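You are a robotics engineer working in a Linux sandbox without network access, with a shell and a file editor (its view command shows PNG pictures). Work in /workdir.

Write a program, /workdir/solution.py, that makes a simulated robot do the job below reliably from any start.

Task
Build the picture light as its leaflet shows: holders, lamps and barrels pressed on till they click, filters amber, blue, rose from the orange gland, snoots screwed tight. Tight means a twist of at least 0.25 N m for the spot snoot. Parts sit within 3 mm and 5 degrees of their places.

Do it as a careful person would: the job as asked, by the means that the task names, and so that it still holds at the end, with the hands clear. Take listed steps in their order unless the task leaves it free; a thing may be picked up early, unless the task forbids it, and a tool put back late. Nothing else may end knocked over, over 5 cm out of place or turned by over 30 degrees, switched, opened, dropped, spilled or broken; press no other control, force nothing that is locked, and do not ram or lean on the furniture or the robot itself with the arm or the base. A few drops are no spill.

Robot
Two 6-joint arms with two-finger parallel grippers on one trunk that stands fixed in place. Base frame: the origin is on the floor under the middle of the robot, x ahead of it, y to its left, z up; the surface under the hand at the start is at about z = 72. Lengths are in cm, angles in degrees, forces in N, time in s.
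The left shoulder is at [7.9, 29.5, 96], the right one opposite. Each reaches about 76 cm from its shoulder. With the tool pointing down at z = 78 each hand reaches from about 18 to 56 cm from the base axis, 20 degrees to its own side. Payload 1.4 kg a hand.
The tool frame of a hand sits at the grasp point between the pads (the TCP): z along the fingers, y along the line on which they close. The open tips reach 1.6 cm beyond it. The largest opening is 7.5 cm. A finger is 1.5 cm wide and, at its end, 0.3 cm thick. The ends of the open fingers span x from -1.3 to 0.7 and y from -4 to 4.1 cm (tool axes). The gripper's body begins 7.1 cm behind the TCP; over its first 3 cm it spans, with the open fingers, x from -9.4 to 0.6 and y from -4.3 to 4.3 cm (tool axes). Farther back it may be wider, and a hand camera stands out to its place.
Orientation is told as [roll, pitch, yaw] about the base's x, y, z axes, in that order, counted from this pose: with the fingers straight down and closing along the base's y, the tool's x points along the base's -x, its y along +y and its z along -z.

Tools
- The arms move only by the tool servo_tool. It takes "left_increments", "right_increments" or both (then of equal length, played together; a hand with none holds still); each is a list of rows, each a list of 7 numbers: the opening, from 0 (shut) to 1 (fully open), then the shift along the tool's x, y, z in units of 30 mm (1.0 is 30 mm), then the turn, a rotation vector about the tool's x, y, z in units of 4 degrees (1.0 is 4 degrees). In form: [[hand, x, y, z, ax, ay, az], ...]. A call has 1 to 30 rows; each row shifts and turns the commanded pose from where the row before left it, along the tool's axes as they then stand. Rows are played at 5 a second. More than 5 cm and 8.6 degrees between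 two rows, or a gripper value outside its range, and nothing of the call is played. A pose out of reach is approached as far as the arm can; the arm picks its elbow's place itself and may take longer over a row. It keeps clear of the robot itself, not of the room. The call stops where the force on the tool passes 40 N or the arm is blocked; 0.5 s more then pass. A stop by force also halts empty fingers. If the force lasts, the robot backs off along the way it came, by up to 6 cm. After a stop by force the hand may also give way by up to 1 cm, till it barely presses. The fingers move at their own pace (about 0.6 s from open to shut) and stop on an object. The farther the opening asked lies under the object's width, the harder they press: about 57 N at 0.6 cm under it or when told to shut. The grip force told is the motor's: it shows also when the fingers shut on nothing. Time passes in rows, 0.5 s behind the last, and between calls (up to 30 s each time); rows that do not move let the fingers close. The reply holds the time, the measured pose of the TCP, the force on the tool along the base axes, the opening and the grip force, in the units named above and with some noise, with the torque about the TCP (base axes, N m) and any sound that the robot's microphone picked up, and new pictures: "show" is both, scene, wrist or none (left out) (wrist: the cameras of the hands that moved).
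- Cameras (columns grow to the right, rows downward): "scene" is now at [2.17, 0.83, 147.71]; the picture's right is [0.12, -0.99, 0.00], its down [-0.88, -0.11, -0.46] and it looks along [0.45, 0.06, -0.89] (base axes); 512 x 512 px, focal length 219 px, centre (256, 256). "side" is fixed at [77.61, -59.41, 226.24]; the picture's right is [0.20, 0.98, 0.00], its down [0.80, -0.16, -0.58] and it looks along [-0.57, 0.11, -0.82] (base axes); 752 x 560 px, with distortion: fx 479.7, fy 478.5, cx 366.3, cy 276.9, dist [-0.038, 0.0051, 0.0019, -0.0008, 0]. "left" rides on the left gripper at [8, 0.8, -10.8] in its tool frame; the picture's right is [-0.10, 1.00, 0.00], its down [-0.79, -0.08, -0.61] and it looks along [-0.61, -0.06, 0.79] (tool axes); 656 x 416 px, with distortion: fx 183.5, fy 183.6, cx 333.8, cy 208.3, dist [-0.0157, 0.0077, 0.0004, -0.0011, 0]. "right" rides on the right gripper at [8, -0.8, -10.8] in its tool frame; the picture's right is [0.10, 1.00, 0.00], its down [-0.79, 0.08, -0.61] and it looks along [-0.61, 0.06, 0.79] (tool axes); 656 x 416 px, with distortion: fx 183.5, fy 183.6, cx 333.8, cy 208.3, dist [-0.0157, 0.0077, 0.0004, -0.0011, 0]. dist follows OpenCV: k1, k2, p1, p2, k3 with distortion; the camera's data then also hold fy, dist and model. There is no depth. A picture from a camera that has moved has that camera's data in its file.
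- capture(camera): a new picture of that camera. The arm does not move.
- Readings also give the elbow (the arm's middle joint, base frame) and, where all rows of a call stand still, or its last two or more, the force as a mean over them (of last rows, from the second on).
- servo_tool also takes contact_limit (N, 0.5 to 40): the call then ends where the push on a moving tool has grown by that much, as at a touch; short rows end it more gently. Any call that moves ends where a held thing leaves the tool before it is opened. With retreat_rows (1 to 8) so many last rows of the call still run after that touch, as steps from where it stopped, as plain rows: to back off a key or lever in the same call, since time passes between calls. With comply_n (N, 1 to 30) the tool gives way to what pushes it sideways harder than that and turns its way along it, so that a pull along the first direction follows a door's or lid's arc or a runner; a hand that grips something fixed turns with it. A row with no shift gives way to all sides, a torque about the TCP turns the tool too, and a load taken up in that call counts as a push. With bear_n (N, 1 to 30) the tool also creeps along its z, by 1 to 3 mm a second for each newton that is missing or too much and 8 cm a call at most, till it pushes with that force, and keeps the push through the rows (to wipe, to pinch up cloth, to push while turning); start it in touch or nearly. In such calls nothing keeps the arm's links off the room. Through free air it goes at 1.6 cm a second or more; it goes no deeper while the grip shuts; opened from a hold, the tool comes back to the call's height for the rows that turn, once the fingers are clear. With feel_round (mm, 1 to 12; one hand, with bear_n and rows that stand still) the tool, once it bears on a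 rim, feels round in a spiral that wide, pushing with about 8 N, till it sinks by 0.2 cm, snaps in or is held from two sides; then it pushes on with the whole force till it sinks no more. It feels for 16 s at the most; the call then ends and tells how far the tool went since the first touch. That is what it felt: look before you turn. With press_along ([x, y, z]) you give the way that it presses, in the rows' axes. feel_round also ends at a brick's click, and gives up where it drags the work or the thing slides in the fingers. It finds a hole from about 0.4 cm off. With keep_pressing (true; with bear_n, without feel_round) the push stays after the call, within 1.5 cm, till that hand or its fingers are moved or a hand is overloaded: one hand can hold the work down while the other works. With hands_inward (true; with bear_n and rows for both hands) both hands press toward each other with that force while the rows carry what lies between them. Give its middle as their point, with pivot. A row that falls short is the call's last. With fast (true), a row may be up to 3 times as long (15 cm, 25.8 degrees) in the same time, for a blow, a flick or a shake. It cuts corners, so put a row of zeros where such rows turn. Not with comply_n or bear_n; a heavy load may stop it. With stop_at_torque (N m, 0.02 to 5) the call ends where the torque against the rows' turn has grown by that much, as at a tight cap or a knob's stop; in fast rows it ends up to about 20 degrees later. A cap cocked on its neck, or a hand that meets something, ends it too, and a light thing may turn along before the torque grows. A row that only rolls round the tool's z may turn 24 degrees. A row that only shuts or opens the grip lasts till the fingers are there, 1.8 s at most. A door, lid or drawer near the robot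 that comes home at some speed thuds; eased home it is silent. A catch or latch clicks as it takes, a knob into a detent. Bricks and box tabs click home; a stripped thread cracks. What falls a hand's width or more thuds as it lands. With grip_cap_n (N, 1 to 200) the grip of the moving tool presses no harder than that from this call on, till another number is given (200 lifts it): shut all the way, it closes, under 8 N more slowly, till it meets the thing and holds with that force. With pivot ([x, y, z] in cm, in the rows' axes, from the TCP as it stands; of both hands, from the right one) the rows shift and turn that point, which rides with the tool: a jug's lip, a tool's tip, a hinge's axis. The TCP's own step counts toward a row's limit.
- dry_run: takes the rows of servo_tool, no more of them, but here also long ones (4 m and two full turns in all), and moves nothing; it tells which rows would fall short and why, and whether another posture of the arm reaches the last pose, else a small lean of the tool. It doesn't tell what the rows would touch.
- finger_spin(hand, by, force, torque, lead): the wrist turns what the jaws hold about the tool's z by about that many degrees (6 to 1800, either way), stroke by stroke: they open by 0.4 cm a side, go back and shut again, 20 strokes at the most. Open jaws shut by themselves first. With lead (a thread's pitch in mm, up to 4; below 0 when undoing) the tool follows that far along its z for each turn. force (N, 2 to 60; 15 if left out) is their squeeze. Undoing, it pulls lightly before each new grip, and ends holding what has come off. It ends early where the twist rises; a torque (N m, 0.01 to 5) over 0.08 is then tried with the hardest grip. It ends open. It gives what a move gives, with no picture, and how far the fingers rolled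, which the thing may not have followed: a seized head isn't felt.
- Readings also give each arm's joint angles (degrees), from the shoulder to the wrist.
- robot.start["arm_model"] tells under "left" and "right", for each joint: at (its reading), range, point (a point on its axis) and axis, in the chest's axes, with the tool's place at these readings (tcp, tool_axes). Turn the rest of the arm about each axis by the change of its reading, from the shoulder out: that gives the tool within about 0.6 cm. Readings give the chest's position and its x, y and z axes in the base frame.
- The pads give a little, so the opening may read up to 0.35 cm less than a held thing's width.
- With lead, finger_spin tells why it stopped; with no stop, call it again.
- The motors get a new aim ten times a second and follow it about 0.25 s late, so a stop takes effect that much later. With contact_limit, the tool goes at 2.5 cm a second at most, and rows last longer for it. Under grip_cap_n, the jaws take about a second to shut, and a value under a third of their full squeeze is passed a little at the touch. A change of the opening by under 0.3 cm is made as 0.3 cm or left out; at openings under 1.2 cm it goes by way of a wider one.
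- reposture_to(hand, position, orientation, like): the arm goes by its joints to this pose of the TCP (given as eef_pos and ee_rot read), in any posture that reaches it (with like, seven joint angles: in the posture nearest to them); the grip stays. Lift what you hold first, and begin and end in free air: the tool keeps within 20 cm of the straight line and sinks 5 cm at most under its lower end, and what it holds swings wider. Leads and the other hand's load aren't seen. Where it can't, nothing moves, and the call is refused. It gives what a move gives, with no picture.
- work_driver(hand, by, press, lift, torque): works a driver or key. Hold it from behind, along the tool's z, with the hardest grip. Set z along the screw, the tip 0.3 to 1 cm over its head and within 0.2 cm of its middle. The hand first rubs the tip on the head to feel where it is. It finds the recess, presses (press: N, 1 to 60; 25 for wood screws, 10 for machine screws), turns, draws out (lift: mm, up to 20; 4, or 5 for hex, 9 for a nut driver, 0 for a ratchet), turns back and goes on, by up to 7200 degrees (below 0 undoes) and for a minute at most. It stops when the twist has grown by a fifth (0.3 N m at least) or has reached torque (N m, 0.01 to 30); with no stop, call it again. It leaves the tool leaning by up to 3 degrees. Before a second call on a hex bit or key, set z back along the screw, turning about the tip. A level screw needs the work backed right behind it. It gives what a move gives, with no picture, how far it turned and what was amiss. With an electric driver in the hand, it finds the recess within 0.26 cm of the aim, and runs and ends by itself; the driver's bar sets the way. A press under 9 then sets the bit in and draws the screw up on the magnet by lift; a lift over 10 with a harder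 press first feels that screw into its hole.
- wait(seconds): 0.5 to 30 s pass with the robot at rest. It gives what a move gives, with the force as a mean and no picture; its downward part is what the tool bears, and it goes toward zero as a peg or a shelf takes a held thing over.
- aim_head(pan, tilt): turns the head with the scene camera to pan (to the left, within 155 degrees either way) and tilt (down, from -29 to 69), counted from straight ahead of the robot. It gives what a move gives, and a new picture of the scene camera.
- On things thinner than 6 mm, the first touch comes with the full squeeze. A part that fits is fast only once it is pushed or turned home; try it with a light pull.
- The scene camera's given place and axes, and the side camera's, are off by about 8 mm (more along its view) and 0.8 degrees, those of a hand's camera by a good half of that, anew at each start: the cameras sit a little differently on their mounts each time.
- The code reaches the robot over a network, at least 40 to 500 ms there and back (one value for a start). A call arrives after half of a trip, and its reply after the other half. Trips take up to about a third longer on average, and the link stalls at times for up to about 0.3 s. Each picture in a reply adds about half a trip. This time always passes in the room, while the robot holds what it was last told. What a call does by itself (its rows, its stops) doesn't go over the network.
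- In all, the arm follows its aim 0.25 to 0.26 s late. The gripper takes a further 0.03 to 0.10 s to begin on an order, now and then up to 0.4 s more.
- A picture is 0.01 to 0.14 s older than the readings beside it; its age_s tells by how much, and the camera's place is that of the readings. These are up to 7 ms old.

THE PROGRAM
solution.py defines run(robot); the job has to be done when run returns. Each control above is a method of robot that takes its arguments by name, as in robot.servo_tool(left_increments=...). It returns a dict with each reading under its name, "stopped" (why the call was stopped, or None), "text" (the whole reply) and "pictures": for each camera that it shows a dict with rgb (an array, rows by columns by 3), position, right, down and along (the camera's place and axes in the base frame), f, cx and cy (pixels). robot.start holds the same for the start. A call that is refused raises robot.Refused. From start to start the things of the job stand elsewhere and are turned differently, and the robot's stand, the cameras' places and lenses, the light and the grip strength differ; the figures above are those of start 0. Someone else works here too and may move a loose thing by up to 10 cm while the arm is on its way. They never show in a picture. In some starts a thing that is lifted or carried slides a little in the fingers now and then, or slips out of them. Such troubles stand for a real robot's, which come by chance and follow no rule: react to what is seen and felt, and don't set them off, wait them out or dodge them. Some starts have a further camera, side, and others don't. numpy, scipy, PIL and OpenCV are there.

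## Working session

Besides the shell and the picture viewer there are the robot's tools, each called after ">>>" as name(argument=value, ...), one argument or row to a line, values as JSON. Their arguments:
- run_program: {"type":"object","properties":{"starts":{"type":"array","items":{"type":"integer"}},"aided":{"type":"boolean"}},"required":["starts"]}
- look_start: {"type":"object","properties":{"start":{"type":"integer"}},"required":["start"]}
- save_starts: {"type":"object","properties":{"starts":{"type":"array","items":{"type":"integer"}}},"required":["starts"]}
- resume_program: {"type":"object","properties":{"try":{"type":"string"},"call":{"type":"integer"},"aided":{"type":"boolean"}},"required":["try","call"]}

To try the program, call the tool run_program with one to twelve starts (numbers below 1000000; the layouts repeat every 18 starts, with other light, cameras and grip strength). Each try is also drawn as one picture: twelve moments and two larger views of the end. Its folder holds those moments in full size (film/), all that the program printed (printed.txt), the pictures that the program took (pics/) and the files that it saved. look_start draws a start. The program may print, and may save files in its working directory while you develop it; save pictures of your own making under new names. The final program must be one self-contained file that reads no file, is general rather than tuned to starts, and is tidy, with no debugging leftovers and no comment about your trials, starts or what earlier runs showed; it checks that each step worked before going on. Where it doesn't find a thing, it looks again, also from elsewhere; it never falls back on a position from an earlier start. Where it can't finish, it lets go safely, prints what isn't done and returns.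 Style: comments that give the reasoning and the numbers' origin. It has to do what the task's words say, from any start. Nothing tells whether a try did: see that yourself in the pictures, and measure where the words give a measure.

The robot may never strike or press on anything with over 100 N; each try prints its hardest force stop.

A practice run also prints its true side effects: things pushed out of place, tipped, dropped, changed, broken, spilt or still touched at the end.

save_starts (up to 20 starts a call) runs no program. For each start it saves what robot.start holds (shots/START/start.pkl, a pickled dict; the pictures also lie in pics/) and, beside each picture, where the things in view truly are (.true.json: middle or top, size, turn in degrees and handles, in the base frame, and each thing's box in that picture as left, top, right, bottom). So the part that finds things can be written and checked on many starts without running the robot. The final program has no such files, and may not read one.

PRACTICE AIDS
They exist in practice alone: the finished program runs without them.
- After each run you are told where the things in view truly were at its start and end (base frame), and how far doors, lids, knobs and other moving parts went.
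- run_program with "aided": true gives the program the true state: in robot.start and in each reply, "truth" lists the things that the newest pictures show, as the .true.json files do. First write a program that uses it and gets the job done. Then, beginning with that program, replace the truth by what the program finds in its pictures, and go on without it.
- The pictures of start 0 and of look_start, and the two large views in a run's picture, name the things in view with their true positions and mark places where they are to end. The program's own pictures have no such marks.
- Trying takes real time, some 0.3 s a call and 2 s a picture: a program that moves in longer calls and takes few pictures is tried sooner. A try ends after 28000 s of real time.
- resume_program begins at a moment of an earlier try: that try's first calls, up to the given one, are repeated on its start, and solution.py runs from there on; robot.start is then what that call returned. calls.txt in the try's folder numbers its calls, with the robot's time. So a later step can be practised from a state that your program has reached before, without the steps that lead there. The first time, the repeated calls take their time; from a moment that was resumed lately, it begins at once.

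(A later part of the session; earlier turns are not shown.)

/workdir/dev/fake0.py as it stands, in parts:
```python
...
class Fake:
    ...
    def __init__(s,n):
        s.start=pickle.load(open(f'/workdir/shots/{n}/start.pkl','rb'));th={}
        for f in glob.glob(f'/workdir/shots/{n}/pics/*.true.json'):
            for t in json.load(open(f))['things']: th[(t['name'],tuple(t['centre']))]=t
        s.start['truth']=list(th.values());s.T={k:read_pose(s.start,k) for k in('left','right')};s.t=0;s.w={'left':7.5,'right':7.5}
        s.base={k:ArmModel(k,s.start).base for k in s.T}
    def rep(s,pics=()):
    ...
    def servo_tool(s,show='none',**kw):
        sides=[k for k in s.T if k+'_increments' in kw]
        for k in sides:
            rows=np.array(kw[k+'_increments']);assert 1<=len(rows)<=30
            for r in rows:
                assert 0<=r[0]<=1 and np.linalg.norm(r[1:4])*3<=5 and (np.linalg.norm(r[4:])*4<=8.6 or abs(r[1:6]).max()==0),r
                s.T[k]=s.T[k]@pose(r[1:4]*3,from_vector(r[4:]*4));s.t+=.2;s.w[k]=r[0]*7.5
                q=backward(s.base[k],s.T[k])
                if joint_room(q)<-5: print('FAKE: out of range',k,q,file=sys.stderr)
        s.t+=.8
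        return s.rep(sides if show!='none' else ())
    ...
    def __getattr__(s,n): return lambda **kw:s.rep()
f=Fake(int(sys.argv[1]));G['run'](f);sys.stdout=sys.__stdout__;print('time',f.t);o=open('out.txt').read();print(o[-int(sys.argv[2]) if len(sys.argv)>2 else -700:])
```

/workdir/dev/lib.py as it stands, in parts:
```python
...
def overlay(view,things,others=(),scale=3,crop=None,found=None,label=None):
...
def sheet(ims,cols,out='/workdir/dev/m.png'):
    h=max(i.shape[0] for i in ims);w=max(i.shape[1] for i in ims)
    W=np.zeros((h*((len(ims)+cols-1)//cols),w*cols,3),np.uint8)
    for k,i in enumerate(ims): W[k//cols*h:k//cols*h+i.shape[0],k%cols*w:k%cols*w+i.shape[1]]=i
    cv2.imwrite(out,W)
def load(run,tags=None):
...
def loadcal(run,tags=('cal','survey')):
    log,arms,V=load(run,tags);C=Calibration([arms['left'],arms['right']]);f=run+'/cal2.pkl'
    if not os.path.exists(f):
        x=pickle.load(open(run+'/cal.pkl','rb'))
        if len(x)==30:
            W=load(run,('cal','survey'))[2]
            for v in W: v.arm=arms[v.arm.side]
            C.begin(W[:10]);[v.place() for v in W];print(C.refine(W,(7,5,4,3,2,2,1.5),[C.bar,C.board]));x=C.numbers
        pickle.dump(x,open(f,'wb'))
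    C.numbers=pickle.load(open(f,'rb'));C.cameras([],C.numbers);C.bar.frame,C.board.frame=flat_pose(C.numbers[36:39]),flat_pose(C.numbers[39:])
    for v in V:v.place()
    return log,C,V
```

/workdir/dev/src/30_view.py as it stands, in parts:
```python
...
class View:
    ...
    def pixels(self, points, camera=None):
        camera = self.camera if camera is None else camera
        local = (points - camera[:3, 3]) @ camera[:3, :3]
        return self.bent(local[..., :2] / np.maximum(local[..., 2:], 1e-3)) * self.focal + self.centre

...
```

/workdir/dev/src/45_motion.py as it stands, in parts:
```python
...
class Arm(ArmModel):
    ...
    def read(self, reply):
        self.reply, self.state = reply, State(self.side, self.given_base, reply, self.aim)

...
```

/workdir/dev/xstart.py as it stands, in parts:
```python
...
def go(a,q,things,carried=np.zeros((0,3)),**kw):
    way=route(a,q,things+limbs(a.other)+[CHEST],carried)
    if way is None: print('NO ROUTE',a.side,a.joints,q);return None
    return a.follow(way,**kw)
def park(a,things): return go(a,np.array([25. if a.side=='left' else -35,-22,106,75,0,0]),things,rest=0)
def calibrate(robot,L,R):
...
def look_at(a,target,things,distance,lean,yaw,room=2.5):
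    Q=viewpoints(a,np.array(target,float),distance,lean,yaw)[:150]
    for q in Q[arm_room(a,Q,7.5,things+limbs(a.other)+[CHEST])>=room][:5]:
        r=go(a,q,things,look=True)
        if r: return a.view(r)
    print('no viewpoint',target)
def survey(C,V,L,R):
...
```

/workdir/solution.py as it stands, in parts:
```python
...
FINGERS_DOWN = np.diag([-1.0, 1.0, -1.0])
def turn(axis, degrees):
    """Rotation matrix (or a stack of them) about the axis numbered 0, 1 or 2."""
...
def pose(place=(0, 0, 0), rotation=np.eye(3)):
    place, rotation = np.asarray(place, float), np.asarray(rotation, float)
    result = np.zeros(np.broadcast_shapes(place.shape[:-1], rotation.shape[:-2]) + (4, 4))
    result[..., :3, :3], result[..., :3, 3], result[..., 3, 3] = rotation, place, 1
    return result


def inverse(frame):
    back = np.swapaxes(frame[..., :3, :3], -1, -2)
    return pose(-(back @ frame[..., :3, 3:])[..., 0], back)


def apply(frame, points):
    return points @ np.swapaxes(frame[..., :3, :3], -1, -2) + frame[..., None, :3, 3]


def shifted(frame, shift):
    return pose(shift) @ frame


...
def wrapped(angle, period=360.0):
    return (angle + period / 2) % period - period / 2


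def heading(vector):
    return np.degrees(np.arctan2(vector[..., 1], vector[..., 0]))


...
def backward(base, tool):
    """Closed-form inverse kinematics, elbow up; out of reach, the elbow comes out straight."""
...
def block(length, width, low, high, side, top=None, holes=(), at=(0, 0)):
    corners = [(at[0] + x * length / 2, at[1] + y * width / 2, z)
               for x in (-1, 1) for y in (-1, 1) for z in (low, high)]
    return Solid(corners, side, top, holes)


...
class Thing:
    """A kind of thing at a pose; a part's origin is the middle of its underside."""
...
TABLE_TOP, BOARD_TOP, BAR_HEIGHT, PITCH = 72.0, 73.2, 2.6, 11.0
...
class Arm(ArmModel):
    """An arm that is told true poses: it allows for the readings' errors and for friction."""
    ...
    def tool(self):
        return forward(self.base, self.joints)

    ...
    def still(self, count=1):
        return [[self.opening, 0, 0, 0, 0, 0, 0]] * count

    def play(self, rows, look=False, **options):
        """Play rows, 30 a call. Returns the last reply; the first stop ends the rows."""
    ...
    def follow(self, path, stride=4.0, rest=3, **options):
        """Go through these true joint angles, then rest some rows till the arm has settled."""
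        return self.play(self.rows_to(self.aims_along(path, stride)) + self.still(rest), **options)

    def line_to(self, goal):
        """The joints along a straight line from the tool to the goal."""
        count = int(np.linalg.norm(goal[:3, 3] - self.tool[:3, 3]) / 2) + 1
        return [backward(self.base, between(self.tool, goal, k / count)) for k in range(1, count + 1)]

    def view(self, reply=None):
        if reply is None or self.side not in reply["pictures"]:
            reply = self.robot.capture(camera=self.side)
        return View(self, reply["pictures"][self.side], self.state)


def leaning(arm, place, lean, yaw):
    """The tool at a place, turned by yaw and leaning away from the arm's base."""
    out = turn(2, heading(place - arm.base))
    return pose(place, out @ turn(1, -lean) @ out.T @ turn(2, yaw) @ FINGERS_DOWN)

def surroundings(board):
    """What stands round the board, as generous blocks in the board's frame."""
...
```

```bash
cd /workdir; rm runs/010*/cal2.pkl; sed -i "s/C.begin(W\[:10\])/C.begin([v for v in W if v.entry['tag']=='cal'])/" dev/lib.py; sed -i 's/ArmModel(k,s.start).base/ArmModel(k,s.start).given_base/' dev/fake0.py; python3 - <<'E'
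exec(open('/workdir/dev/lib.py').read())
log,arms,V=load('runs/010_start18');print([(v.arm.side[0],v.entry['tag']) for v in V])
E
python3 - <<'E'
exec(open('/workdir/dev/lib.py').read())
log,C,V=loadcal('runs/011_start28')
sheet([overlay(V[k],[],scale=2,crop=(130,20,530,280)) for k in (11,12,14,17,18,20)],2)
E
```

```text
[('r', None), ('l', None), ('l', 'cal'), ('l', 'cal'), ('l', 'cal'), ('l', 'cal'), ('l', 'cal'), ('l', 'survey'), ('l', 'survey'), ('l', 'survey'), ('l', 'survey'), ('l', 'survey'), ('l', 'survey'), ('l', 'survey'), ('l', 'survey'), ('r', 'cal'), ('r', 'cal'), ('r', 'cal'), ('r', 'cal'), ('r', 'cal'), ('r', 'survey'), ('r', 'survey'), ('r', 'survey'), ('r', 'survey'), ('r', 'survey'), ('r', 'survey'), ('r', 'survey'), ('r', 'survey')]
```

View /workdir/dev/m.png

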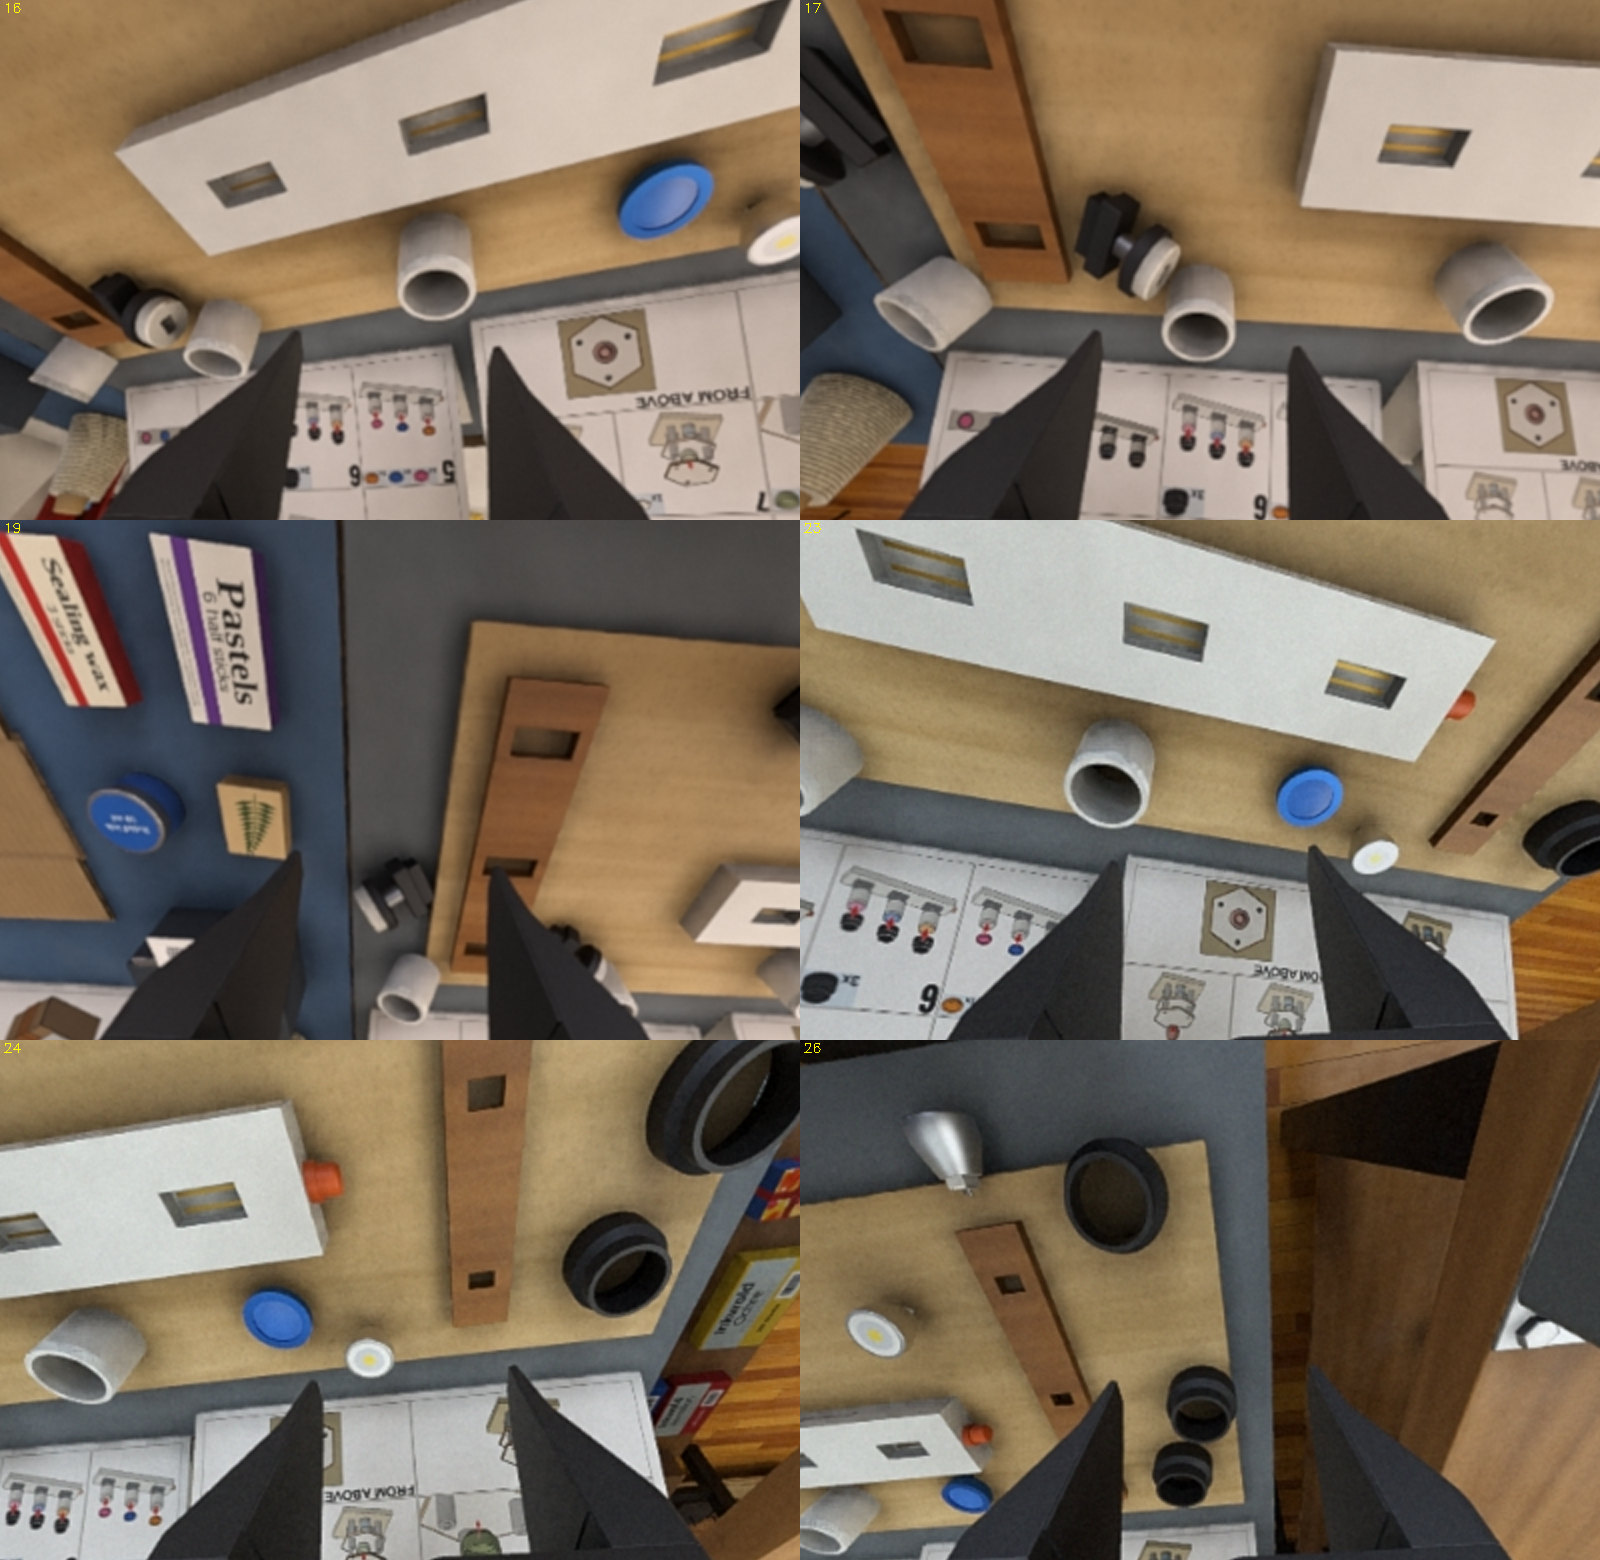

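```bash
cd /workdir; cat > dev/xpick.py <<'E'

import pickle,sys,os,time
np.set_printoptions(precision=2,suppress=True,linewidth=200)
ROBOT=[None]
class Pk(pickle.Pickler):
    def persistent_id(s,o):
        if o is not None and o is ROBOT[0]: return 'robot'
        if isinstance(o,type) and globals().get(o.__name__) is o and o.__name__!='Rotation': return o.__name__
class Upk(pickle.Unpickler):
    def persistent_load(s,n): return ROBOT[0] if n=='robot' else globals()[n]
def dump(o,f):
    with open(f,'wb') as h: Pk(h).dump(o)
def undump(f): return Upk(open(f,'rb')).load()
E
cat > dev/xbase.py <<'E'
LOG=[];ARMS={};TAG=[None];CALL0=[0]
class Spy:
    def __init__(s,r): s.r=r;s.start=r.start;s.Refused=r.Refused;LOG.append(dict(fn='start',kw={},rep=dict(r.start),aim={},tag=None))
    def __getattr__(s,n):
        if n.startswith('__'): raise AttributeError(n)
        def f(**kw):
            rep=getattr(s.r,n)(**kw)
            LOG.append(dict(fn=n,kw=kw,rep=dict(rep),aim={k:None if a.aim is None else a.aim.copy() for k,a in ARMS.items()},tag=TAG[0]))
            for l in rep['text'].split('\n'):
                if l.strip() and not l.startswith(('left','right','chest','head','time_s','picture','taken')): print('   |',CALL0[0]+len(LOG)-1,n,l[:400])
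            return rep
        return f
def checkpoint(name,state):
    n=CALL0[0]+len(LOG)-1;dump((n,dict(ARMS),state),name+'.ck');print('CHECKPOINT',name,'call',n)
def run(robot):
    sys.stdout=open('out.txt','w',buffering=1)
    robot=ROBOT[0]=Spy(robot);state=None
    if RESUME: CALL0[0],arms,state=undump('/workdir/runs/'+RESUME+'.ck');L,R=arms['left'],arms['right'];L.read(robot.start);R.read(robot.start)
    else: L,R=Arm(robot,'left'),Arm(robot,'right');L.other,R.other=R,L
    ARMS.update(left=L,right=R)
    try: main(robot,L,R,state)
    except Exception:
        import traceback;traceback.print_exc(file=sys.stdout)
    finally: pickle.dump(LOG,open('log.pkl','wb'))
RESUME=None
E
cat > dev/mk.sh <<'E'
#!/bin/bash
(cat /workdir/dev/src/*.py /workdir/dev/xpick.py /workdir/dev/xbase.py /workdir/dev/xstart.py; cat) > /workdir/solution.py
E
sed -i "s#^np.set_printoptions.*#exec(open('/workdir/dev/xpick.py').read())#" dev/lib.py
cat >> dev/xstart.py <<'E'
def truths(robot,C):
    T={}
    for e in LOG:
        for t in e['rep'].get('truth',[]): T[(t['name'],tuple(t['centre']))]=t
    T=list(T.values());b=[t for t in T if t['name']=='ceiling bar'][0]
    M=C.bar.frame@inverse(pose([*b['centre'][:2],BOARD_TOP],turn(2,b['yaw']))@pose([.9,0,0]))
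    return [dict(name=t['name'].split()[0 if 'filter' in t['name'] else 1],at=apply(M,np.array([t['centre']]))[0],yaw=t['yaw']+heading(M[:3,0]),tilt=t['tilt']) for t in T]
def nearest(T,name,xy): return min((t for t in T if t['name']==name),key=lambda t:np.linalg.norm(t['at'][:2]-xy))
def grip(a,opening,rows=4,**kw):
    a.opening=opening;return a.play(a.still(rows),**kw)
def settle(a,goal,tol=.15,n=3):
    for k in range(n):
        a.follow(a.line_to(goal),stride=2.)
        e=a.tool[:3,3]-goal[:3,3]
        if np.linalg.norm(e)<tol: break
    return e
def field(C,h=8.5): return surroundings(C.board)+[Thing('x',C.board.frame,[block(130,40,0,h,UNKNOWN)])]
def take(a,C,goal,up=9,**kw):
    go(a,backward(a.base,shifted(goal,[0,0,up])),surroundings(C.board))
    e=settle(a,goal,n=1);r=grip(a,0,look=True,**kw);v=a.view(r);print('take err',e,'width',a.state.width,a.state.grip)
    r=a.follow(a.line_to(shifted(goal,[0,0,up])),stride=2.,look=True);return v,a.view(r)
def put(a,C,goal,up=9):
    go(a,backward(a.base,shifted(goal,[0,0,up])),surroundings(C.board))
    a.follow(a.line_to(shifted(goal,[0,0,.1])),stride=1.5);grip(a,1.);a.follow(a.line_to(shifted(goal,[0,0,up])),stride=2.,rest=0)
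E
dev/mk.sh <<'E'
def main(robot,L,R,S):
    C,V=calibrate(robot,L,R);survey(C,V,L,R);T=truths(robot,C);checkpoint('cal',(C,T));out=[]
    for a,name,xy,z in [(R,'holder',(22,-23),78.4),(R,'barrel',(36,-20),77.3),(R,'rose',(46,2),74.9),(L,'lamp',(26,23),76.8),(L,'snoot',(36,37),76.4)]:
        t=nearest(T,name,xy);o=a.other;s=a.outward
        goal=leaning(a,np.r_[t['at'][:2],z],8 if name=='rose' else 0,wrapped(t['yaw']+90,180) if name=='holder' else 0 if name!='rose' else 30);TAG[0]=name
        for v in take(a,C,goal): out.append((name,v,a.tool,a.state.width))
        for lean,yaw,oyaw,olean in [(0,0,-80,60),(45,-90,-80,60),(45,-90,-45,45),(45,0,-70,60),(0,-50,-80,60)]:
            q=backward(a.base,pose([38,4*s,95],turn(0,-lean*s)@turn(2,yaw*s)@FINGERS_DOWN));print(name,q)
            if go(a,q,field(C)) is None: continue
            v=look_at(o,apply(a.tool,np.array([[0,0,2.]]))[0],field(C),20,olean,oyaw*o.outward,room=1.5)
            if v: out.append((name,v,a.tool,a.state.width))
            park(o,field(C))
        put(a,C,goal);park(a,field(C))
    dump(out,'views.pk')
E
grep -n "TAG\[0\]='cal'" solution.py | head -2; cat > /tmp/p.py <<'E'
E
python3 dev/fake0.py 0 1500
```

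```text
892:    park(R,unknown);V=[];TAG[0]='cal'
time 263.5999999999957
8] [-28.38  14.8  100.23  40.13 -38.8  -52.42]
lamp [-21.34  23.27  95.55  41.83 -41.46  29.05]
NO ROUTE left [-145.61   13.55  113.47   50.86    0.15  145.28] [-21.34  23.27  95.55  41.83 -41.46  29.05]
lamp [-40.01  46.19  46.77  87.65  -0.5  -10.  ]
NO ROUTE left [-145.61   13.55  113.47   50.86    0.15  145.28] [-40.01  46.19  46.77  87.65  -0.5  -10.  ]
NO ROUTE left [-146.51   13.57  113.44   50.89   -1.07  146.78] [ 25. -22. 106.  75.   0.   0.]
NO ROUTE left [-146.51   13.57  113.44   50.89   -1.07  146.78] [-128.33   -0.4   133.37   46.55   -0.63  128.33]
take err [ 0.86  0.5  -0.83] width 0.0 0.1
snoot [-35.42  43.19  52.06  85.4   -0.45  35.42]
NO ROUTE left [-128.77   -1.67  132.35   47.33   -1.23  129.06] [-35.42  43.19  52.06  85.4   -0.45  35.42]
snoot [-28.38  14.8  100.23  40.13 -38.8  -52.42]
NO ROUTE left [-128.77   -1.67  132.35   47.33   -1.23  129.06] [-28.38  14.8  100.23  40.13 -38.8  -52.42]
snoot [-28.38  14.8  100.23  40.13 -38.8  -52.42]
NO ROUTE left [-128.77   -1.67  132.35   47.33   -1.23  129.06] [-28.38  14.8  100.23  40.13 -38.8  -52.42]
snoot [-21.34  23.27  95.55  41.83 -41.46  29.05]
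NO ROUTE left [-128.77   -1.67  132.35   47.33   -1.23  129.06] [-21.34  23.27  95.55  41.83 -41.46  29.05]
snoot [-40.01  46.19  46.77  87.65  -0.5  -10.  ]
NO ROUTE left [-128.77   -1.67  132.35   47.33   -1.23  129.06] [-40.01  46.19  46.77  87.65  -0.5  -10.  ]
NO ROUTE left [-127.85   -1.65  132.33   47.35   -0.03  127.53] [ 25. -22. 106.  75.   0.   0.]
FAKE: out of range right [40.17 46.67 45.85 88.86 -0.18 10.79]
FAKE: out of range right [40.17 46.67 45.85 88.86 -0.18 10.79]
FAKE: out of range right [40.17 46.67 45.85 88.86 -0.18 10.79]
FAKE: out of range right [40.17 46.67 45.85 88.86 -0.18 10.79]
FAKE: out of range right [40.17 46.67 45.85 88.86 -0.18 10.79]
FAKE: out of range right [40.17 46.67 45.85 88.86 -0.18 10.79]
FAKE: out of range right [40.17 46.67 45.85 88.86 -0.18 10.79]
FAKE: out of range right [40.17 46.67 45.85 88.86 -0.18 10.79]
FAKE: out of range right [-18.54 -35.68 120.25  76.75  -3.34  -7.94]
FAKE: out of range right [-15.57 -36.78 121.72  76.84  -3.95  -9.79]
FAKE: out of range right [-12.61 -37.88 123.19  76.93  -4.55 -11.64]
FAKE: out of range right [ -9.25 -38.8  124.56  77.    -5.22 -13.9 ]
FAKE: out of range right [ -5.88 -39.72 125.94  77.07  -5.88 -16.16]
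FAKE: out of range right [ -2.16 -40.42 127.22  77.09  -6.57 -18.8 ]
FAKE: out of range right [  1.57 -41.11 128.49  77.11  -7.26 -21.43]
FAKE: out of range right [  5.58 -41.53 129.67  77.03  -7.93 -24.37]
FAKE: out of range right [  9.58 -41.95 130.85  75.34  -8.59 -27.32]
FAKE: out of range right [ 13.73 -42.06 131.93  75.11  -9.18 -30.42]
FAKE: out of range right [ 17.87 -42.16 133.01  74.88  -9.77 -33.53]
FAKE: out of range right [ 21.98 -39.48 133.99  74.44 -10.23 -36.64]
FAKE: out of range right [ 26.08 -39.25 134.97  74.01 -10.69 -39.74]
FAKE: out of range right [ 33.89 -38.14 136.7   72.63 -11.31 -45.6 ]
FAKE: out of range right [ 37.48 -37.27 137.45  71.68 -11.47 -48.23]
FAKE: out of range right [ 41.06 -36.4  138.2   70.72 -11.62 -50.85]
FAKE: out of range right [ 44.26 -35.24 138.82  69.51 -11.64 -53.09]
FAKE: out of range left [-69.12 -35.19 147.19  23.79  12.19  21.15]
FAKE: out of range left [-71.71 -35.26 147.43  25.15  14.09  24.24]
FAKE: out of range left [-74.3  -35.33 147.66  26.51  16.    27.33]
FAKE: out of range left [-106.84  -20.88  143.59   42.1    26.33   74.84]
FAKE: out of range left [-109.    -19.35  143.2    42.85   26.21   78.44]
FAKE: out of range left [-111.01  -17.74  142.76   43.38   25.85   81.85]
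FAKE: out of range left [-113.02  -16.14  142.32   43.92   25.48   85.26]
FAKE: out of range left [-114.89  -14.5   141.84   44.24   24.9    88.45]
FAKE: out of range left [-116.75  -12.85  141.36   44.56   24.33   91.64]
FAKE: out of range left [-120.19   -9.54  140.31   44.81   22.86   97.59]
FAKE: out of range left [-123.37   -6.23  139.17   43.1    21.15  103.11]
FAKE: out of range left [-126.3    -2.94  137.96   42.69   19.26  108.24]
FAKE: out of range left [-129.      0.31  136.67   42.02   17.26  113.01]
FAKE: out of range left [-131.51    3.51  135.31   41.13   15.17  117.48]
FAKE: out of range left [-133.83    6.66  133.86   40.05   13.05  121.69]
FAKE: out of range left [-136.      9.76  132.34   38.81   10.91  125.68]
FAKE: out of range left [-138.02   12.81  130.75   37.45    8.78  129.48]
FAKE: out of range left [-139.91   15.83  129.08   35.97    6.68  133.14]
FAKE: out of range left [-141.7    18.8   127.34   34.4     4.61  136.67]
FAKE: out of range left [-143.38   21.74  125.52   32.74    2.59  140.1 ]
FAKE: out of range left [-144.98   24.65  123.63   31.02    0.63  143.46]
FAKE: out of range left [-146.5    27.54  121.65   29.23   -1.26  146.77]
FAKE: out of range left [-146.5    27.54  121.65   29.23   -1.26  146.77]
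FAKE: out of range left [-146.5    27.54  121.65   29.23   -1.26  146.77]
FAKE: out of range left [-146.5    27.54  121.65   29.23   -1.26  146.77]
FAKE: out of range left [-146.5    27.54  121.65   29.23   -1.26  146.77]
FAKE: out of range left [-146.5    27.54  121.65   29.23   -1.26  146.77]
FAKE: out of range left [-146.5    27.54  121.65   29.23   -1.26  146.77]
FAKE: out of range left [-146.5    27.54  121.65   29.23   -1.26  146.77]
FAKE: out of range left [-145.95   23.23  119.85   34.04   -0.5   145.87]
FAKE: out of range left [-145.83   20.35  118.81   38.1    -0.37  145.68]
FAKE: out of range left [-145.71   17.71  117.47   42.24   -0.25  145.49]
FAKE: out of range left [-145.6    15.33  115.82   46.42   -0.12  145.29]
FAKE: out of range left [-145.48   13.2   113.88   50.63    0.    145.1 ]
FAKE: out of range left [-145.48   13.2   113.88   50.63    0.    145.1 ]
FAKE: out of range left [-145.48   13.2   113.88   50.63    0.    145.1 ]
FAKE: out of range left [-145.48   13.2   113.88   50.63    0.    145.1 ]
FAKE: out of range left [-146.37   15.66  115.98   49.01   -1.26  146.64]
FAKE: out of range left [-146.37   15.66  115.98   49.01   -1.26  146.64]
FAKE: out of range left [-146.37   15.66  115.98   49.01   -1.26  146.64]
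FAKE: out of range left [-146.37   15.66  115.98   49.01   -1.26  146.64]
FAKE: out of range left [-146.32   17.95  118.16   45.77   -1.19  146.57]
FAKE: out of range left [-146.28   19.04  119.23   43.41   -0.48  145.72]
FAKE: out of range left [-145.8    20.29  120.15   41.06   -0.4   145.64]
FAKE: out of range left [-145.76   21.54  121.06   38.71   -0.32  145.56]
FAKE: out of range left [-145.72   22.93  121.8    36.38   -0.24  145.48]
FAKE: out of range left [-145.68   24.32  122.55   34.05   -0.15  145.39]
FAKE: out of range left [-145.64   25.85  123.13   31.75   -0.08  145.31]
FAKE: out of range left [-145.6    27.38  123.7    29.44    0.    145.23]
FAKE: out of range left [-145.6    27.38  123.7    29.44    0.    145.23]
FAKE: out of range left [-145.6    27.38  123.7    29.44    0.    145.23]
FAKE: out of range left [-145.6    27.38  123.7    29.44    0.    145.23]
FAKE: out of range left [-145.6    27.38  123.7    29.44    0.    145.23]
FAKE: out of range left [-145.6    27.38  123.7    29.44    0.    145.23]
FAKE: out of range left [-145.6    27.38  123.7    29.44    0.    145.23]
FAKE: out of range left [-145.6    27.38  123.7    29.44    0.    145.23]
FAKE: out of range left [-145.64   23.46  121.81   33.54   -0.75  146.07]
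FAKE: out of range left [-146.15   20.99  120.69   36.92   -0.85  146.19]
FAKE: out of range left [-146.2    18.72  119.33   40.32   -0.96  146.3 ]
FAKE: out of range left [-146.26   16.67  117.74   43.75   -1.06  146.41]
FAKE: out of range left [-146.31   14.82  115.92   47.19   -1.16  146.53]
FAKE: out of range left [-146.37   13.2   113.88   50.63   -1.26  146.64]
FAKE: out of range left [-144.38   11.18  118.87   46.87   -1.24  144.26]
FAKE: out of range left [-142.75   10.61  122.63   43.88   -1.22  142.59]
FAKE: out of range left [-141.01   10.26  126.2    40.84   -1.18  140.82]
FAKE: out of range left [-139.16   10.15  129.58   37.75   -0.51  138.94]
FAKE: out of range left [-137.19   12.76  132.77   34.58   -0.46  136.94]
FAKE: out of range left [-135.09   13.2   135.77   31.32   -0.41  134.81]
FAKE: out of range left [-132.86   13.93  138.56   27.96   -0.34  132.55]
FAKE: out of range left [-130.49   14.98  141.14   24.49   -0.26  130.14]
FAKE: out of range left [-127.97   16.37  143.49   20.9    -0.17  127.6 ]
FAKE: out of range left [-127.97   16.37  143.49   20.9    -0.17  127.6 ]
FAKE: out of range left [-127.97   16.37  143.49   20.9    -0.17  127.6 ]
FAKE: out of range left [-127.97   16.37  143.49   20.9    -0.17  127.6 ]
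FAKE: out of range left [-127.97   16.37  143.49   20.9    -0.17  127.6 ]
FAKE: out of range left [-127.97   16.37  143.49   20.9    -0.17  127.6 ]
FAKE: out of range left [-127.97   16.37  143.49   20.9    -0.17  127.6 ]
FAKE: out of range left [-127.97   16.37  143.49   20.9    -0.17  127.6 ]
FAKE: out of range left [-128.01   10.85  141.24   26.93   -0.94  128.44]
FAKE: out of range left [-128.05    6.99  139.63   32.14   -1.07  128.56]
FAKE: out of range left [-128.54    3.58  137.66   37.27   -1.19  128.67]
FAKE: out of range left [-128.58    0.63  135.35   42.27   -1.32  128.79]
FAKE: out of range left [-128.63   -1.86  132.71   47.13   -1.44  128.9 ]
FAKE: out of range left [-128.63   -1.86  132.71   47.13   -1.44  128.9 ]
FAKE: out of range left [-128.63   -1.86  132.71   47.13   -1.44  128.9 ]
FAKE: out of range left [-128.63   -1.86  132.71   47.13   -1.44  128.9 ]
FAKE: out of range left [-127.74    0.6   134.81   45.51   -0.17  127.36]
FAKE: out of range left [-127.74    0.6   134.81   45.51   -0.17  127.36]
FAKE: out of range left [-127.74    0.6   134.81   45.51   -0.17  127.36]
FAKE: out of range left [-127.74    0.6   134.81   45.51   -0.17  127.36]
FAKE: out of range left [-127.84    3.23  137.13   41.79   -0.24  128.25]
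FAKE: out of range left [-128.37    4.68  138.35   38.93   -0.95  128.37]
FAKE: out of range left [-128.45    6.36  139.39   36.01   -1.04  128.5 ]
FAKE: out of range left [-128.53    8.05  140.43   33.08   -1.12  128.63]
FAKE: out of range left [-128.61    9.96  141.29   30.12   -1.2   128.75]
FAKE: out of range left [-128.7    11.88  142.14   27.15   -1.28  128.88]
FAKE: out of range left [-128.78   14.01  142.79   24.17   -1.36  129.01]
FAKE: out of range left [-128.86   16.14  143.43   21.18   -1.44  129.14]
FAKE: out of range left [-128.86   16.14  143.43   21.18   -1.44  129.14]
FAKE: out of range left [-128.86   16.14  143.43   21.18   -1.44  129.14]
FAKE: out of range left [-128.86   16.14  143.43   21.18   -1.44  129.14]
FAKE: out of range left [-128.86   16.14  143.43   21.18   -1.44  129.14]
FAKE: out of range left [-128.86   16.14  143.43   21.18   -1.44  129.14]
FAKE: out of range left [-128.86   16.14  143.43   21.18   -1.44  129.14]
FAKE: out of range left [-128.86   16.14  143.43   21.18   -1.44  129.14]
FAKE: out of range left [-128.31   10.7   141.14   27.22   -0.64  128.19]
FAKE: out of range left [-128.16    6.9   139.55   32.35   -0.52  127.99]
FAKE: out of range left [-128.02    3.53  137.6    37.41   -0.41  127.78]
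FAKE: out of range left [-127.88    0.61  135.31   42.34   -0.29  127.57]
FAKE: out of range left [-127.74   -1.86  132.71   47.13   -0.17  127.36]
```

```bash
cd /workdir; sed -i "s/if joint_room(q)<-5: print('FAKE: out of range',k,q,file=sys.stderr)/s.bad=getattr(s,'__dict__').get('bad',0)+(joint_room(q)<-5)/; s/print('time',f.t)/print('time',f.t,'out of range rows',f.bad)/" dev/fake0.py; sed -i 's/pose(\[38,4\*s,95\]/pose([36,5*s,92]/' solution.py; python3 dev/fake0.py 0 10
```

```text
time 277.39999999999515 out of range rows 142
 0.   0.]
```

>>> run_program(
  starts=[0],
  aided=true,
)

```text
start 0: the program ran to its end; ended at 472 s after 148 calls; force stops 0; side effects: none; picture: runs/012_start0/film.png
truly, at the start (base frame, cm): ceiling bar middle [34.9, 5.8, 74.5], turned -89.0 degrees; amber filter middle [19.8, 2.1, 73.9], turned -14.0 degrees; blue filter middle [21.2, -6.7, 73.9], turned 89.0 degrees; rose filter middle [45.9, 1.7, 73.9], turned -91.0 degrees; lamp holder middle [22.2, -23.4, 76.2], turned -104.0 degrees; spot lamp middle [47.1, 29.6, 75.0], turned 62.0 degrees; spot barrel middle [18.5, -14.5, 75.7], turned 82.0 degrees; spot snoot middle [19.5, 43.2, 75.0], turned 11.0 degrees; lamp holder middle [45.6, -9.6, 76.2], turned -64.0 degrees; spot lamp middle [25.7, 22.6, 75.0], turned 7.0 degrees; spot barrel middle [35.8, -20.1, 75.7], turned 172.0 degrees; spot snoot middle [46.1, 18.2, 75.0], turned 43.0 degrees; lamp holder middle [40.8, -38.0, 73.9], turned 178.0 degrees; spot lamp middle [21.7, 16.5, 75.0], turned 169.0 degrees; spot barrel middle [46.1, -23.7, 75.7], turned -113.0 degrees; spot snoot middle [36.0, 36.7, 75.0], turned 105.0 degrees
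truly, at the end (base frame, cm): ceiling bar middle [34.9, 5.8, 74.5], turned -89.0 degrees; amber filter middle [19.8, 2.1, 73.9], turned -14.0 degrees; blue filter middle [21.2, -6.7, 73.9], turned 89.0 degrees; rose filter middle [45.9, 1.7, 73.9], turned -90.0 degrees; lamp holder middle [22.3, -23.9, 76.2], turned -104.0 degrees; spot lamp middle [47.1, 29.6, 75.0], turned 62.0 degrees; spot barrel middle [18.5, -14.5, 75.7], turned 82.0 degrees; spot snoot middle [19.5, 43.2, 75.0], turned 11.0 degrees; lamp holder middle [45.6, -9.6, 76.2], turned -64.0 degrees; spot lamp middle [25.1, 24.5, 74.5], turned 6.0 degrees; spot barrel middle [35.5, -20.4, 75.7], turned 166.0 degrees; spot snoot middle [46.1, 18.2, 75.0], turned 43.0 degrees; lamp holder middle [40.8, -38.0, 73.9], turned 178.0 degrees; spot lamp middle [21.7, 16.5, 75.0], turned 169.0 degrees; spot barrel middle [46.1, -23.7, 75.7], turned -113.0 degrees; spot snoot middle [36.0, 36.8, 75.0], turned 105.0 degrees
```

```bash
cd /workdir; cat runs/012_start0/out.txt | cut -c1-200 | tail -50; cat > dev/t19.py <<'E'
exec(open('/workdir/dev/lib.py').read())
out=undump('runs/012_start0/views.pk');ims=[]
for k,(name,v,tool,w) in enumerate(out):
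    if name not in sys.argv[1:]: continue
    c=v.pixels(apply(tool if k%7>1 or np.linalg.norm(v.tool[:3,3]-tool[:3,3])>12 else v.tool,np.array([[0,0,1.5]])))[0]
    ims.append(overlay(v,[],scale=4,crop=(c[0]-50,c[1]-50,c[0]+50,c[1]+50),label=f'{k} {name}'))
sheet(ims,4)
E
python3 dev/t19.py holder barrel
```

```text
True [ -0.14   0.03  -0.3   -0.13   0.05   0.01  -0.33  -0.51   0.22  -0.06   0.31   0.06  -0.02   0.12  -0.63  -0.09  -0.88  -0.    -1.09  -0.02  -0.39   0.53   2.59  -3.28  -0.3    0.24  -0.04  -0.1
  -0.1    0.04   0.02  -0.12  -0.77   0.01  -0.69  -0.    35.17   5.09 -88.92  33.12   5.06 -88.93]
[0.77 0.73 0.9  0.87 0.9  0.76 0.75 0.83 0.93 0.89 0.87 0.84 0.92 0.87 0.82 0.78 0.92 0.89 0.84 0.76 0.85 0.87] [ -0.14   0.21  -0.02  -0.55  -0.03  -0.04  -0.26  -0.5    0.29  -0.05   0.2    0.06  -0
  -0.09   0.04   0.02  -0.09  -0.73  -0.01  -0.71  -0.    35.13   5.04 -88.97  33.06   5.03 -88.97]
CHECKPOINT cal call 28
take err [-0.4  -0.07 -0.26] width 4.9 57.0
holder [ 35.98  36.11  69.9   74.56   0.43 -35.98]
holder [ 28.62  11.43 110.68  32.79  38.69  52.15]
holder [ 28.62  11.43 110.68  32.79  38.69  52.15]
holder [ 21.13  20.47 105.85  34.43  41.52 -28.78]
holder [40.79 38.4  66.12 76.02  0.48  9.21]
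take err [-0.2  -0.04 -0.21] width 4.83 57.4
barrel [ 35.98  36.11  69.9   74.56   0.43 -35.98]
barrel [ 28.62  11.43 110.68  32.79  38.69  52.15]
barrel [ 28.62  11.43 110.68  32.79  38.69  52.15]
barrel [ 21.13  20.47 105.85  34.43  41.52 -28.78]
barrel [40.79 38.4  66.12 76.02  0.48  9.21]
take err [-0.14 -0.04 -0.03] width 4.6 56.9
rose [ 35.98  36.11  69.9   74.56   0.43 -35.98]
rose [ 28.62  11.43 110.68  32.79  38.69  52.15]
rose [ 28.62  11.43 110.68  32.79  38.69  52.15]
rose [ 21.13  20.47 105.85  34.43  41.52 -28.78]
rose [40.79 38.4  66.12 76.02  0.48  9.21]
take err [-0.41  0.17 -0.21] width 3.38 56.7
lamp [-35.94  36.35  70.68  73.65  -0.48  35.94]
lamp [-28.58  11.93 111.26  31.85 -38.74 -52.18]
lamp [-28.58  11.93 111.26  31.85 -38.74 -52.18]
lamp [-21.1   21.04 106.3   33.56 -41.55  28.75]
lamp [-40.74  38.61  66.93  75.1   -0.54  -9.26]
take err [-0.38 -0.08 -0.29] width 5.59 57.6
snoot [-35.94  36.35  70.68  73.65  -0.48  35.94]
snoot [-28.58  11.93 111.26  31.85 -38.74 -52.18]
snoot [-28.58  11.93 111.26  31.85 -38.74 -52.18]
snoot [-21.1   21.04 106.3   33.56 -41.55  28.75]
snoot [-40.74  38.61  66.93  75.1   -0.54  -9.26]
```

View /workdir/dev/m.png

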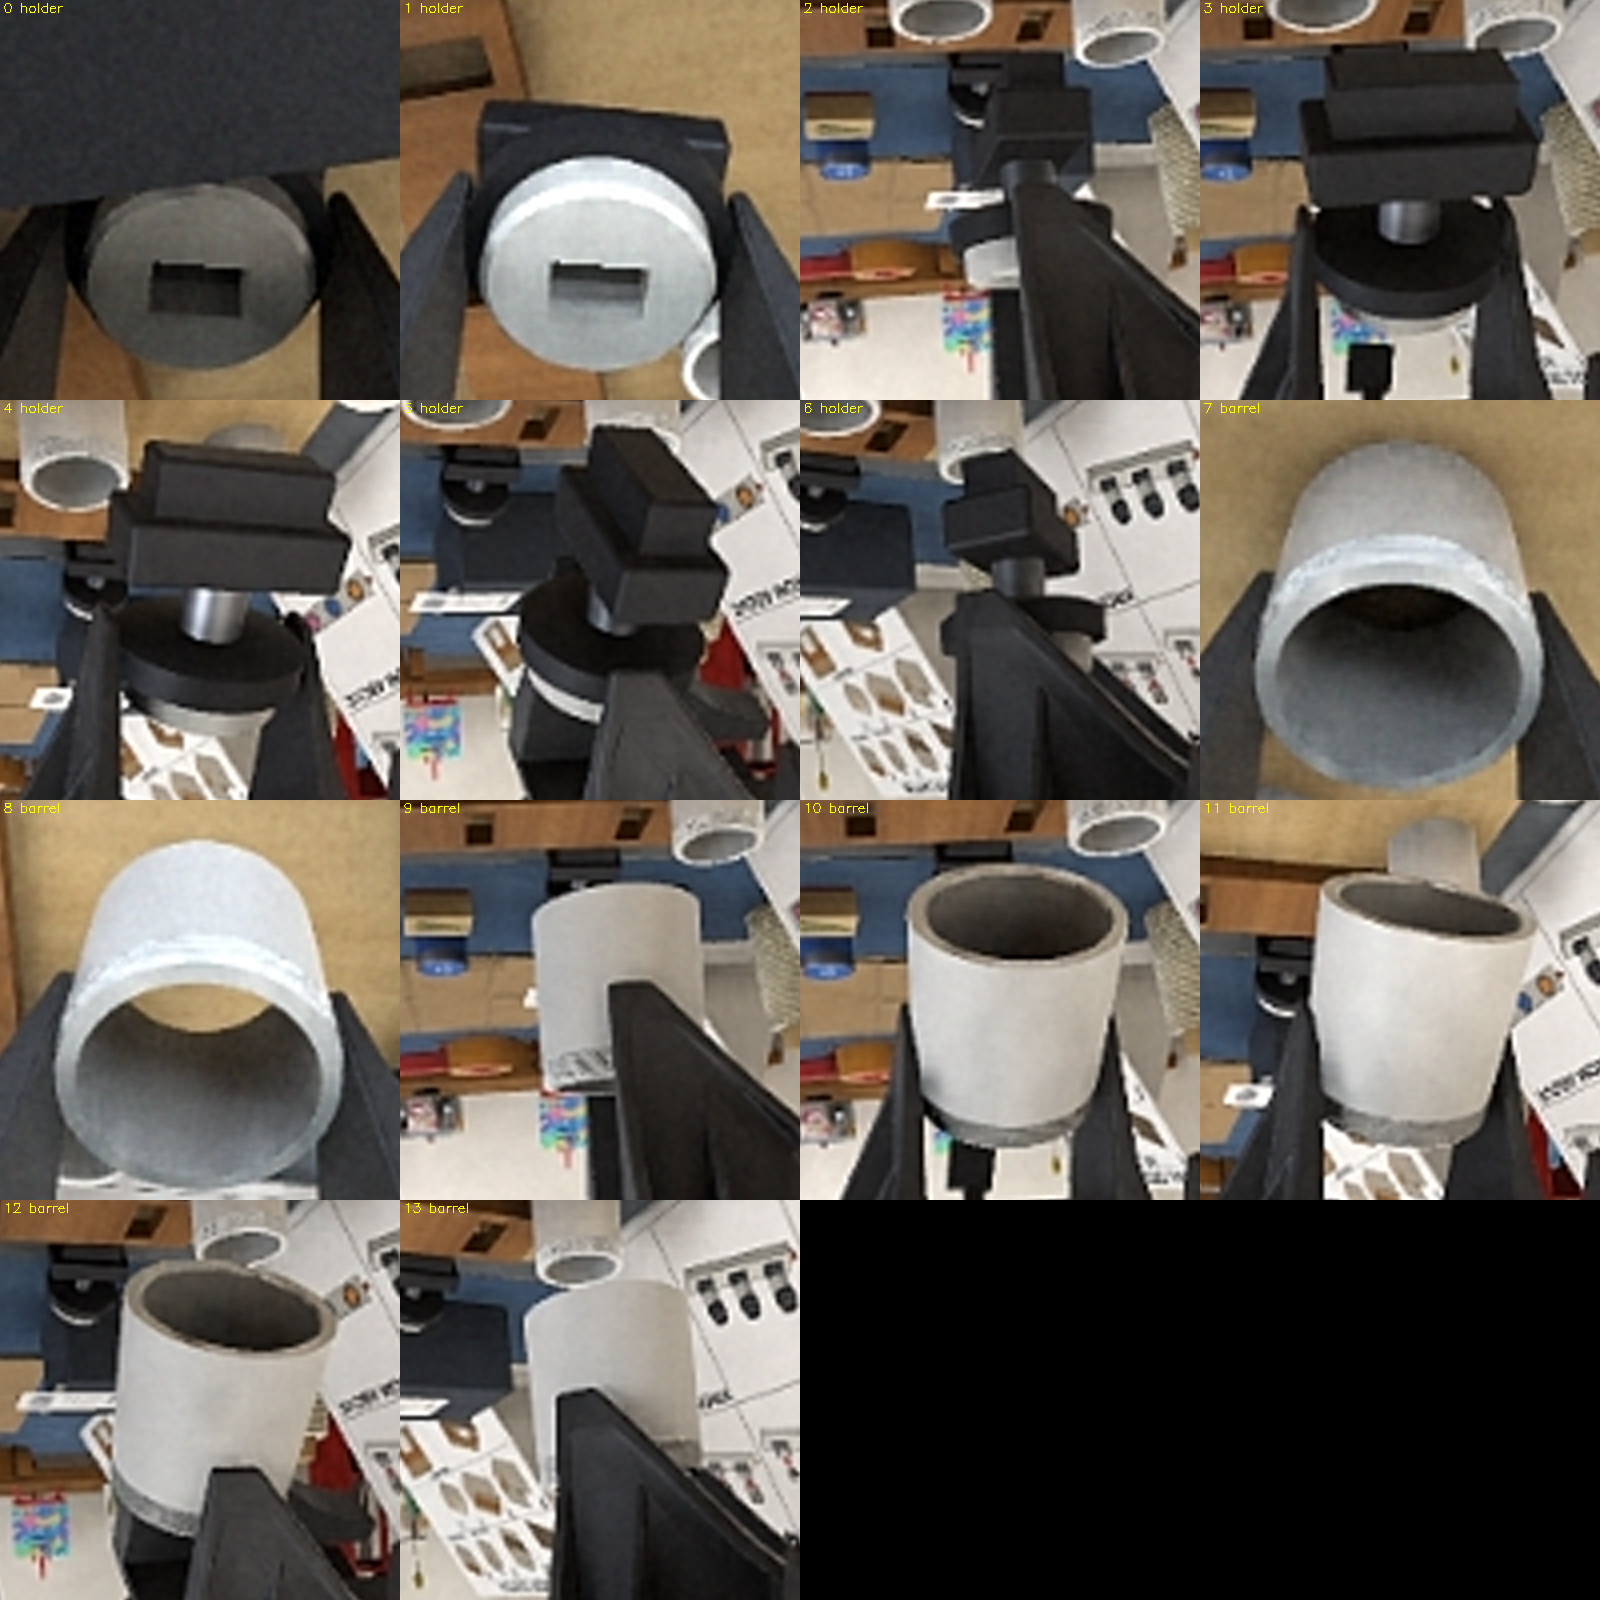

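```bash
cd /workdir; python3 - <<'E'
exec(open('/workdir/dev/lib.py').read())
out=undump('runs/012_start0/views.pk');ims=[]
for k in (14,15,17,18,20,21,22,23,24,25,26,28,29,30,31,32):
    name,v,tool,w=out[k]
    c=v.pixels(apply(tool if k%7>1 else v.tool,np.array([[0,0,1.2]])))[0]
    ims.append(overlay(v,[],scale=4,crop=(c[0]-50,c[1]-45,c[0]+50,c[1]+45),label=f'{k} {name}'))
sheet(ims,4)
E
```

```text
(no output)
```

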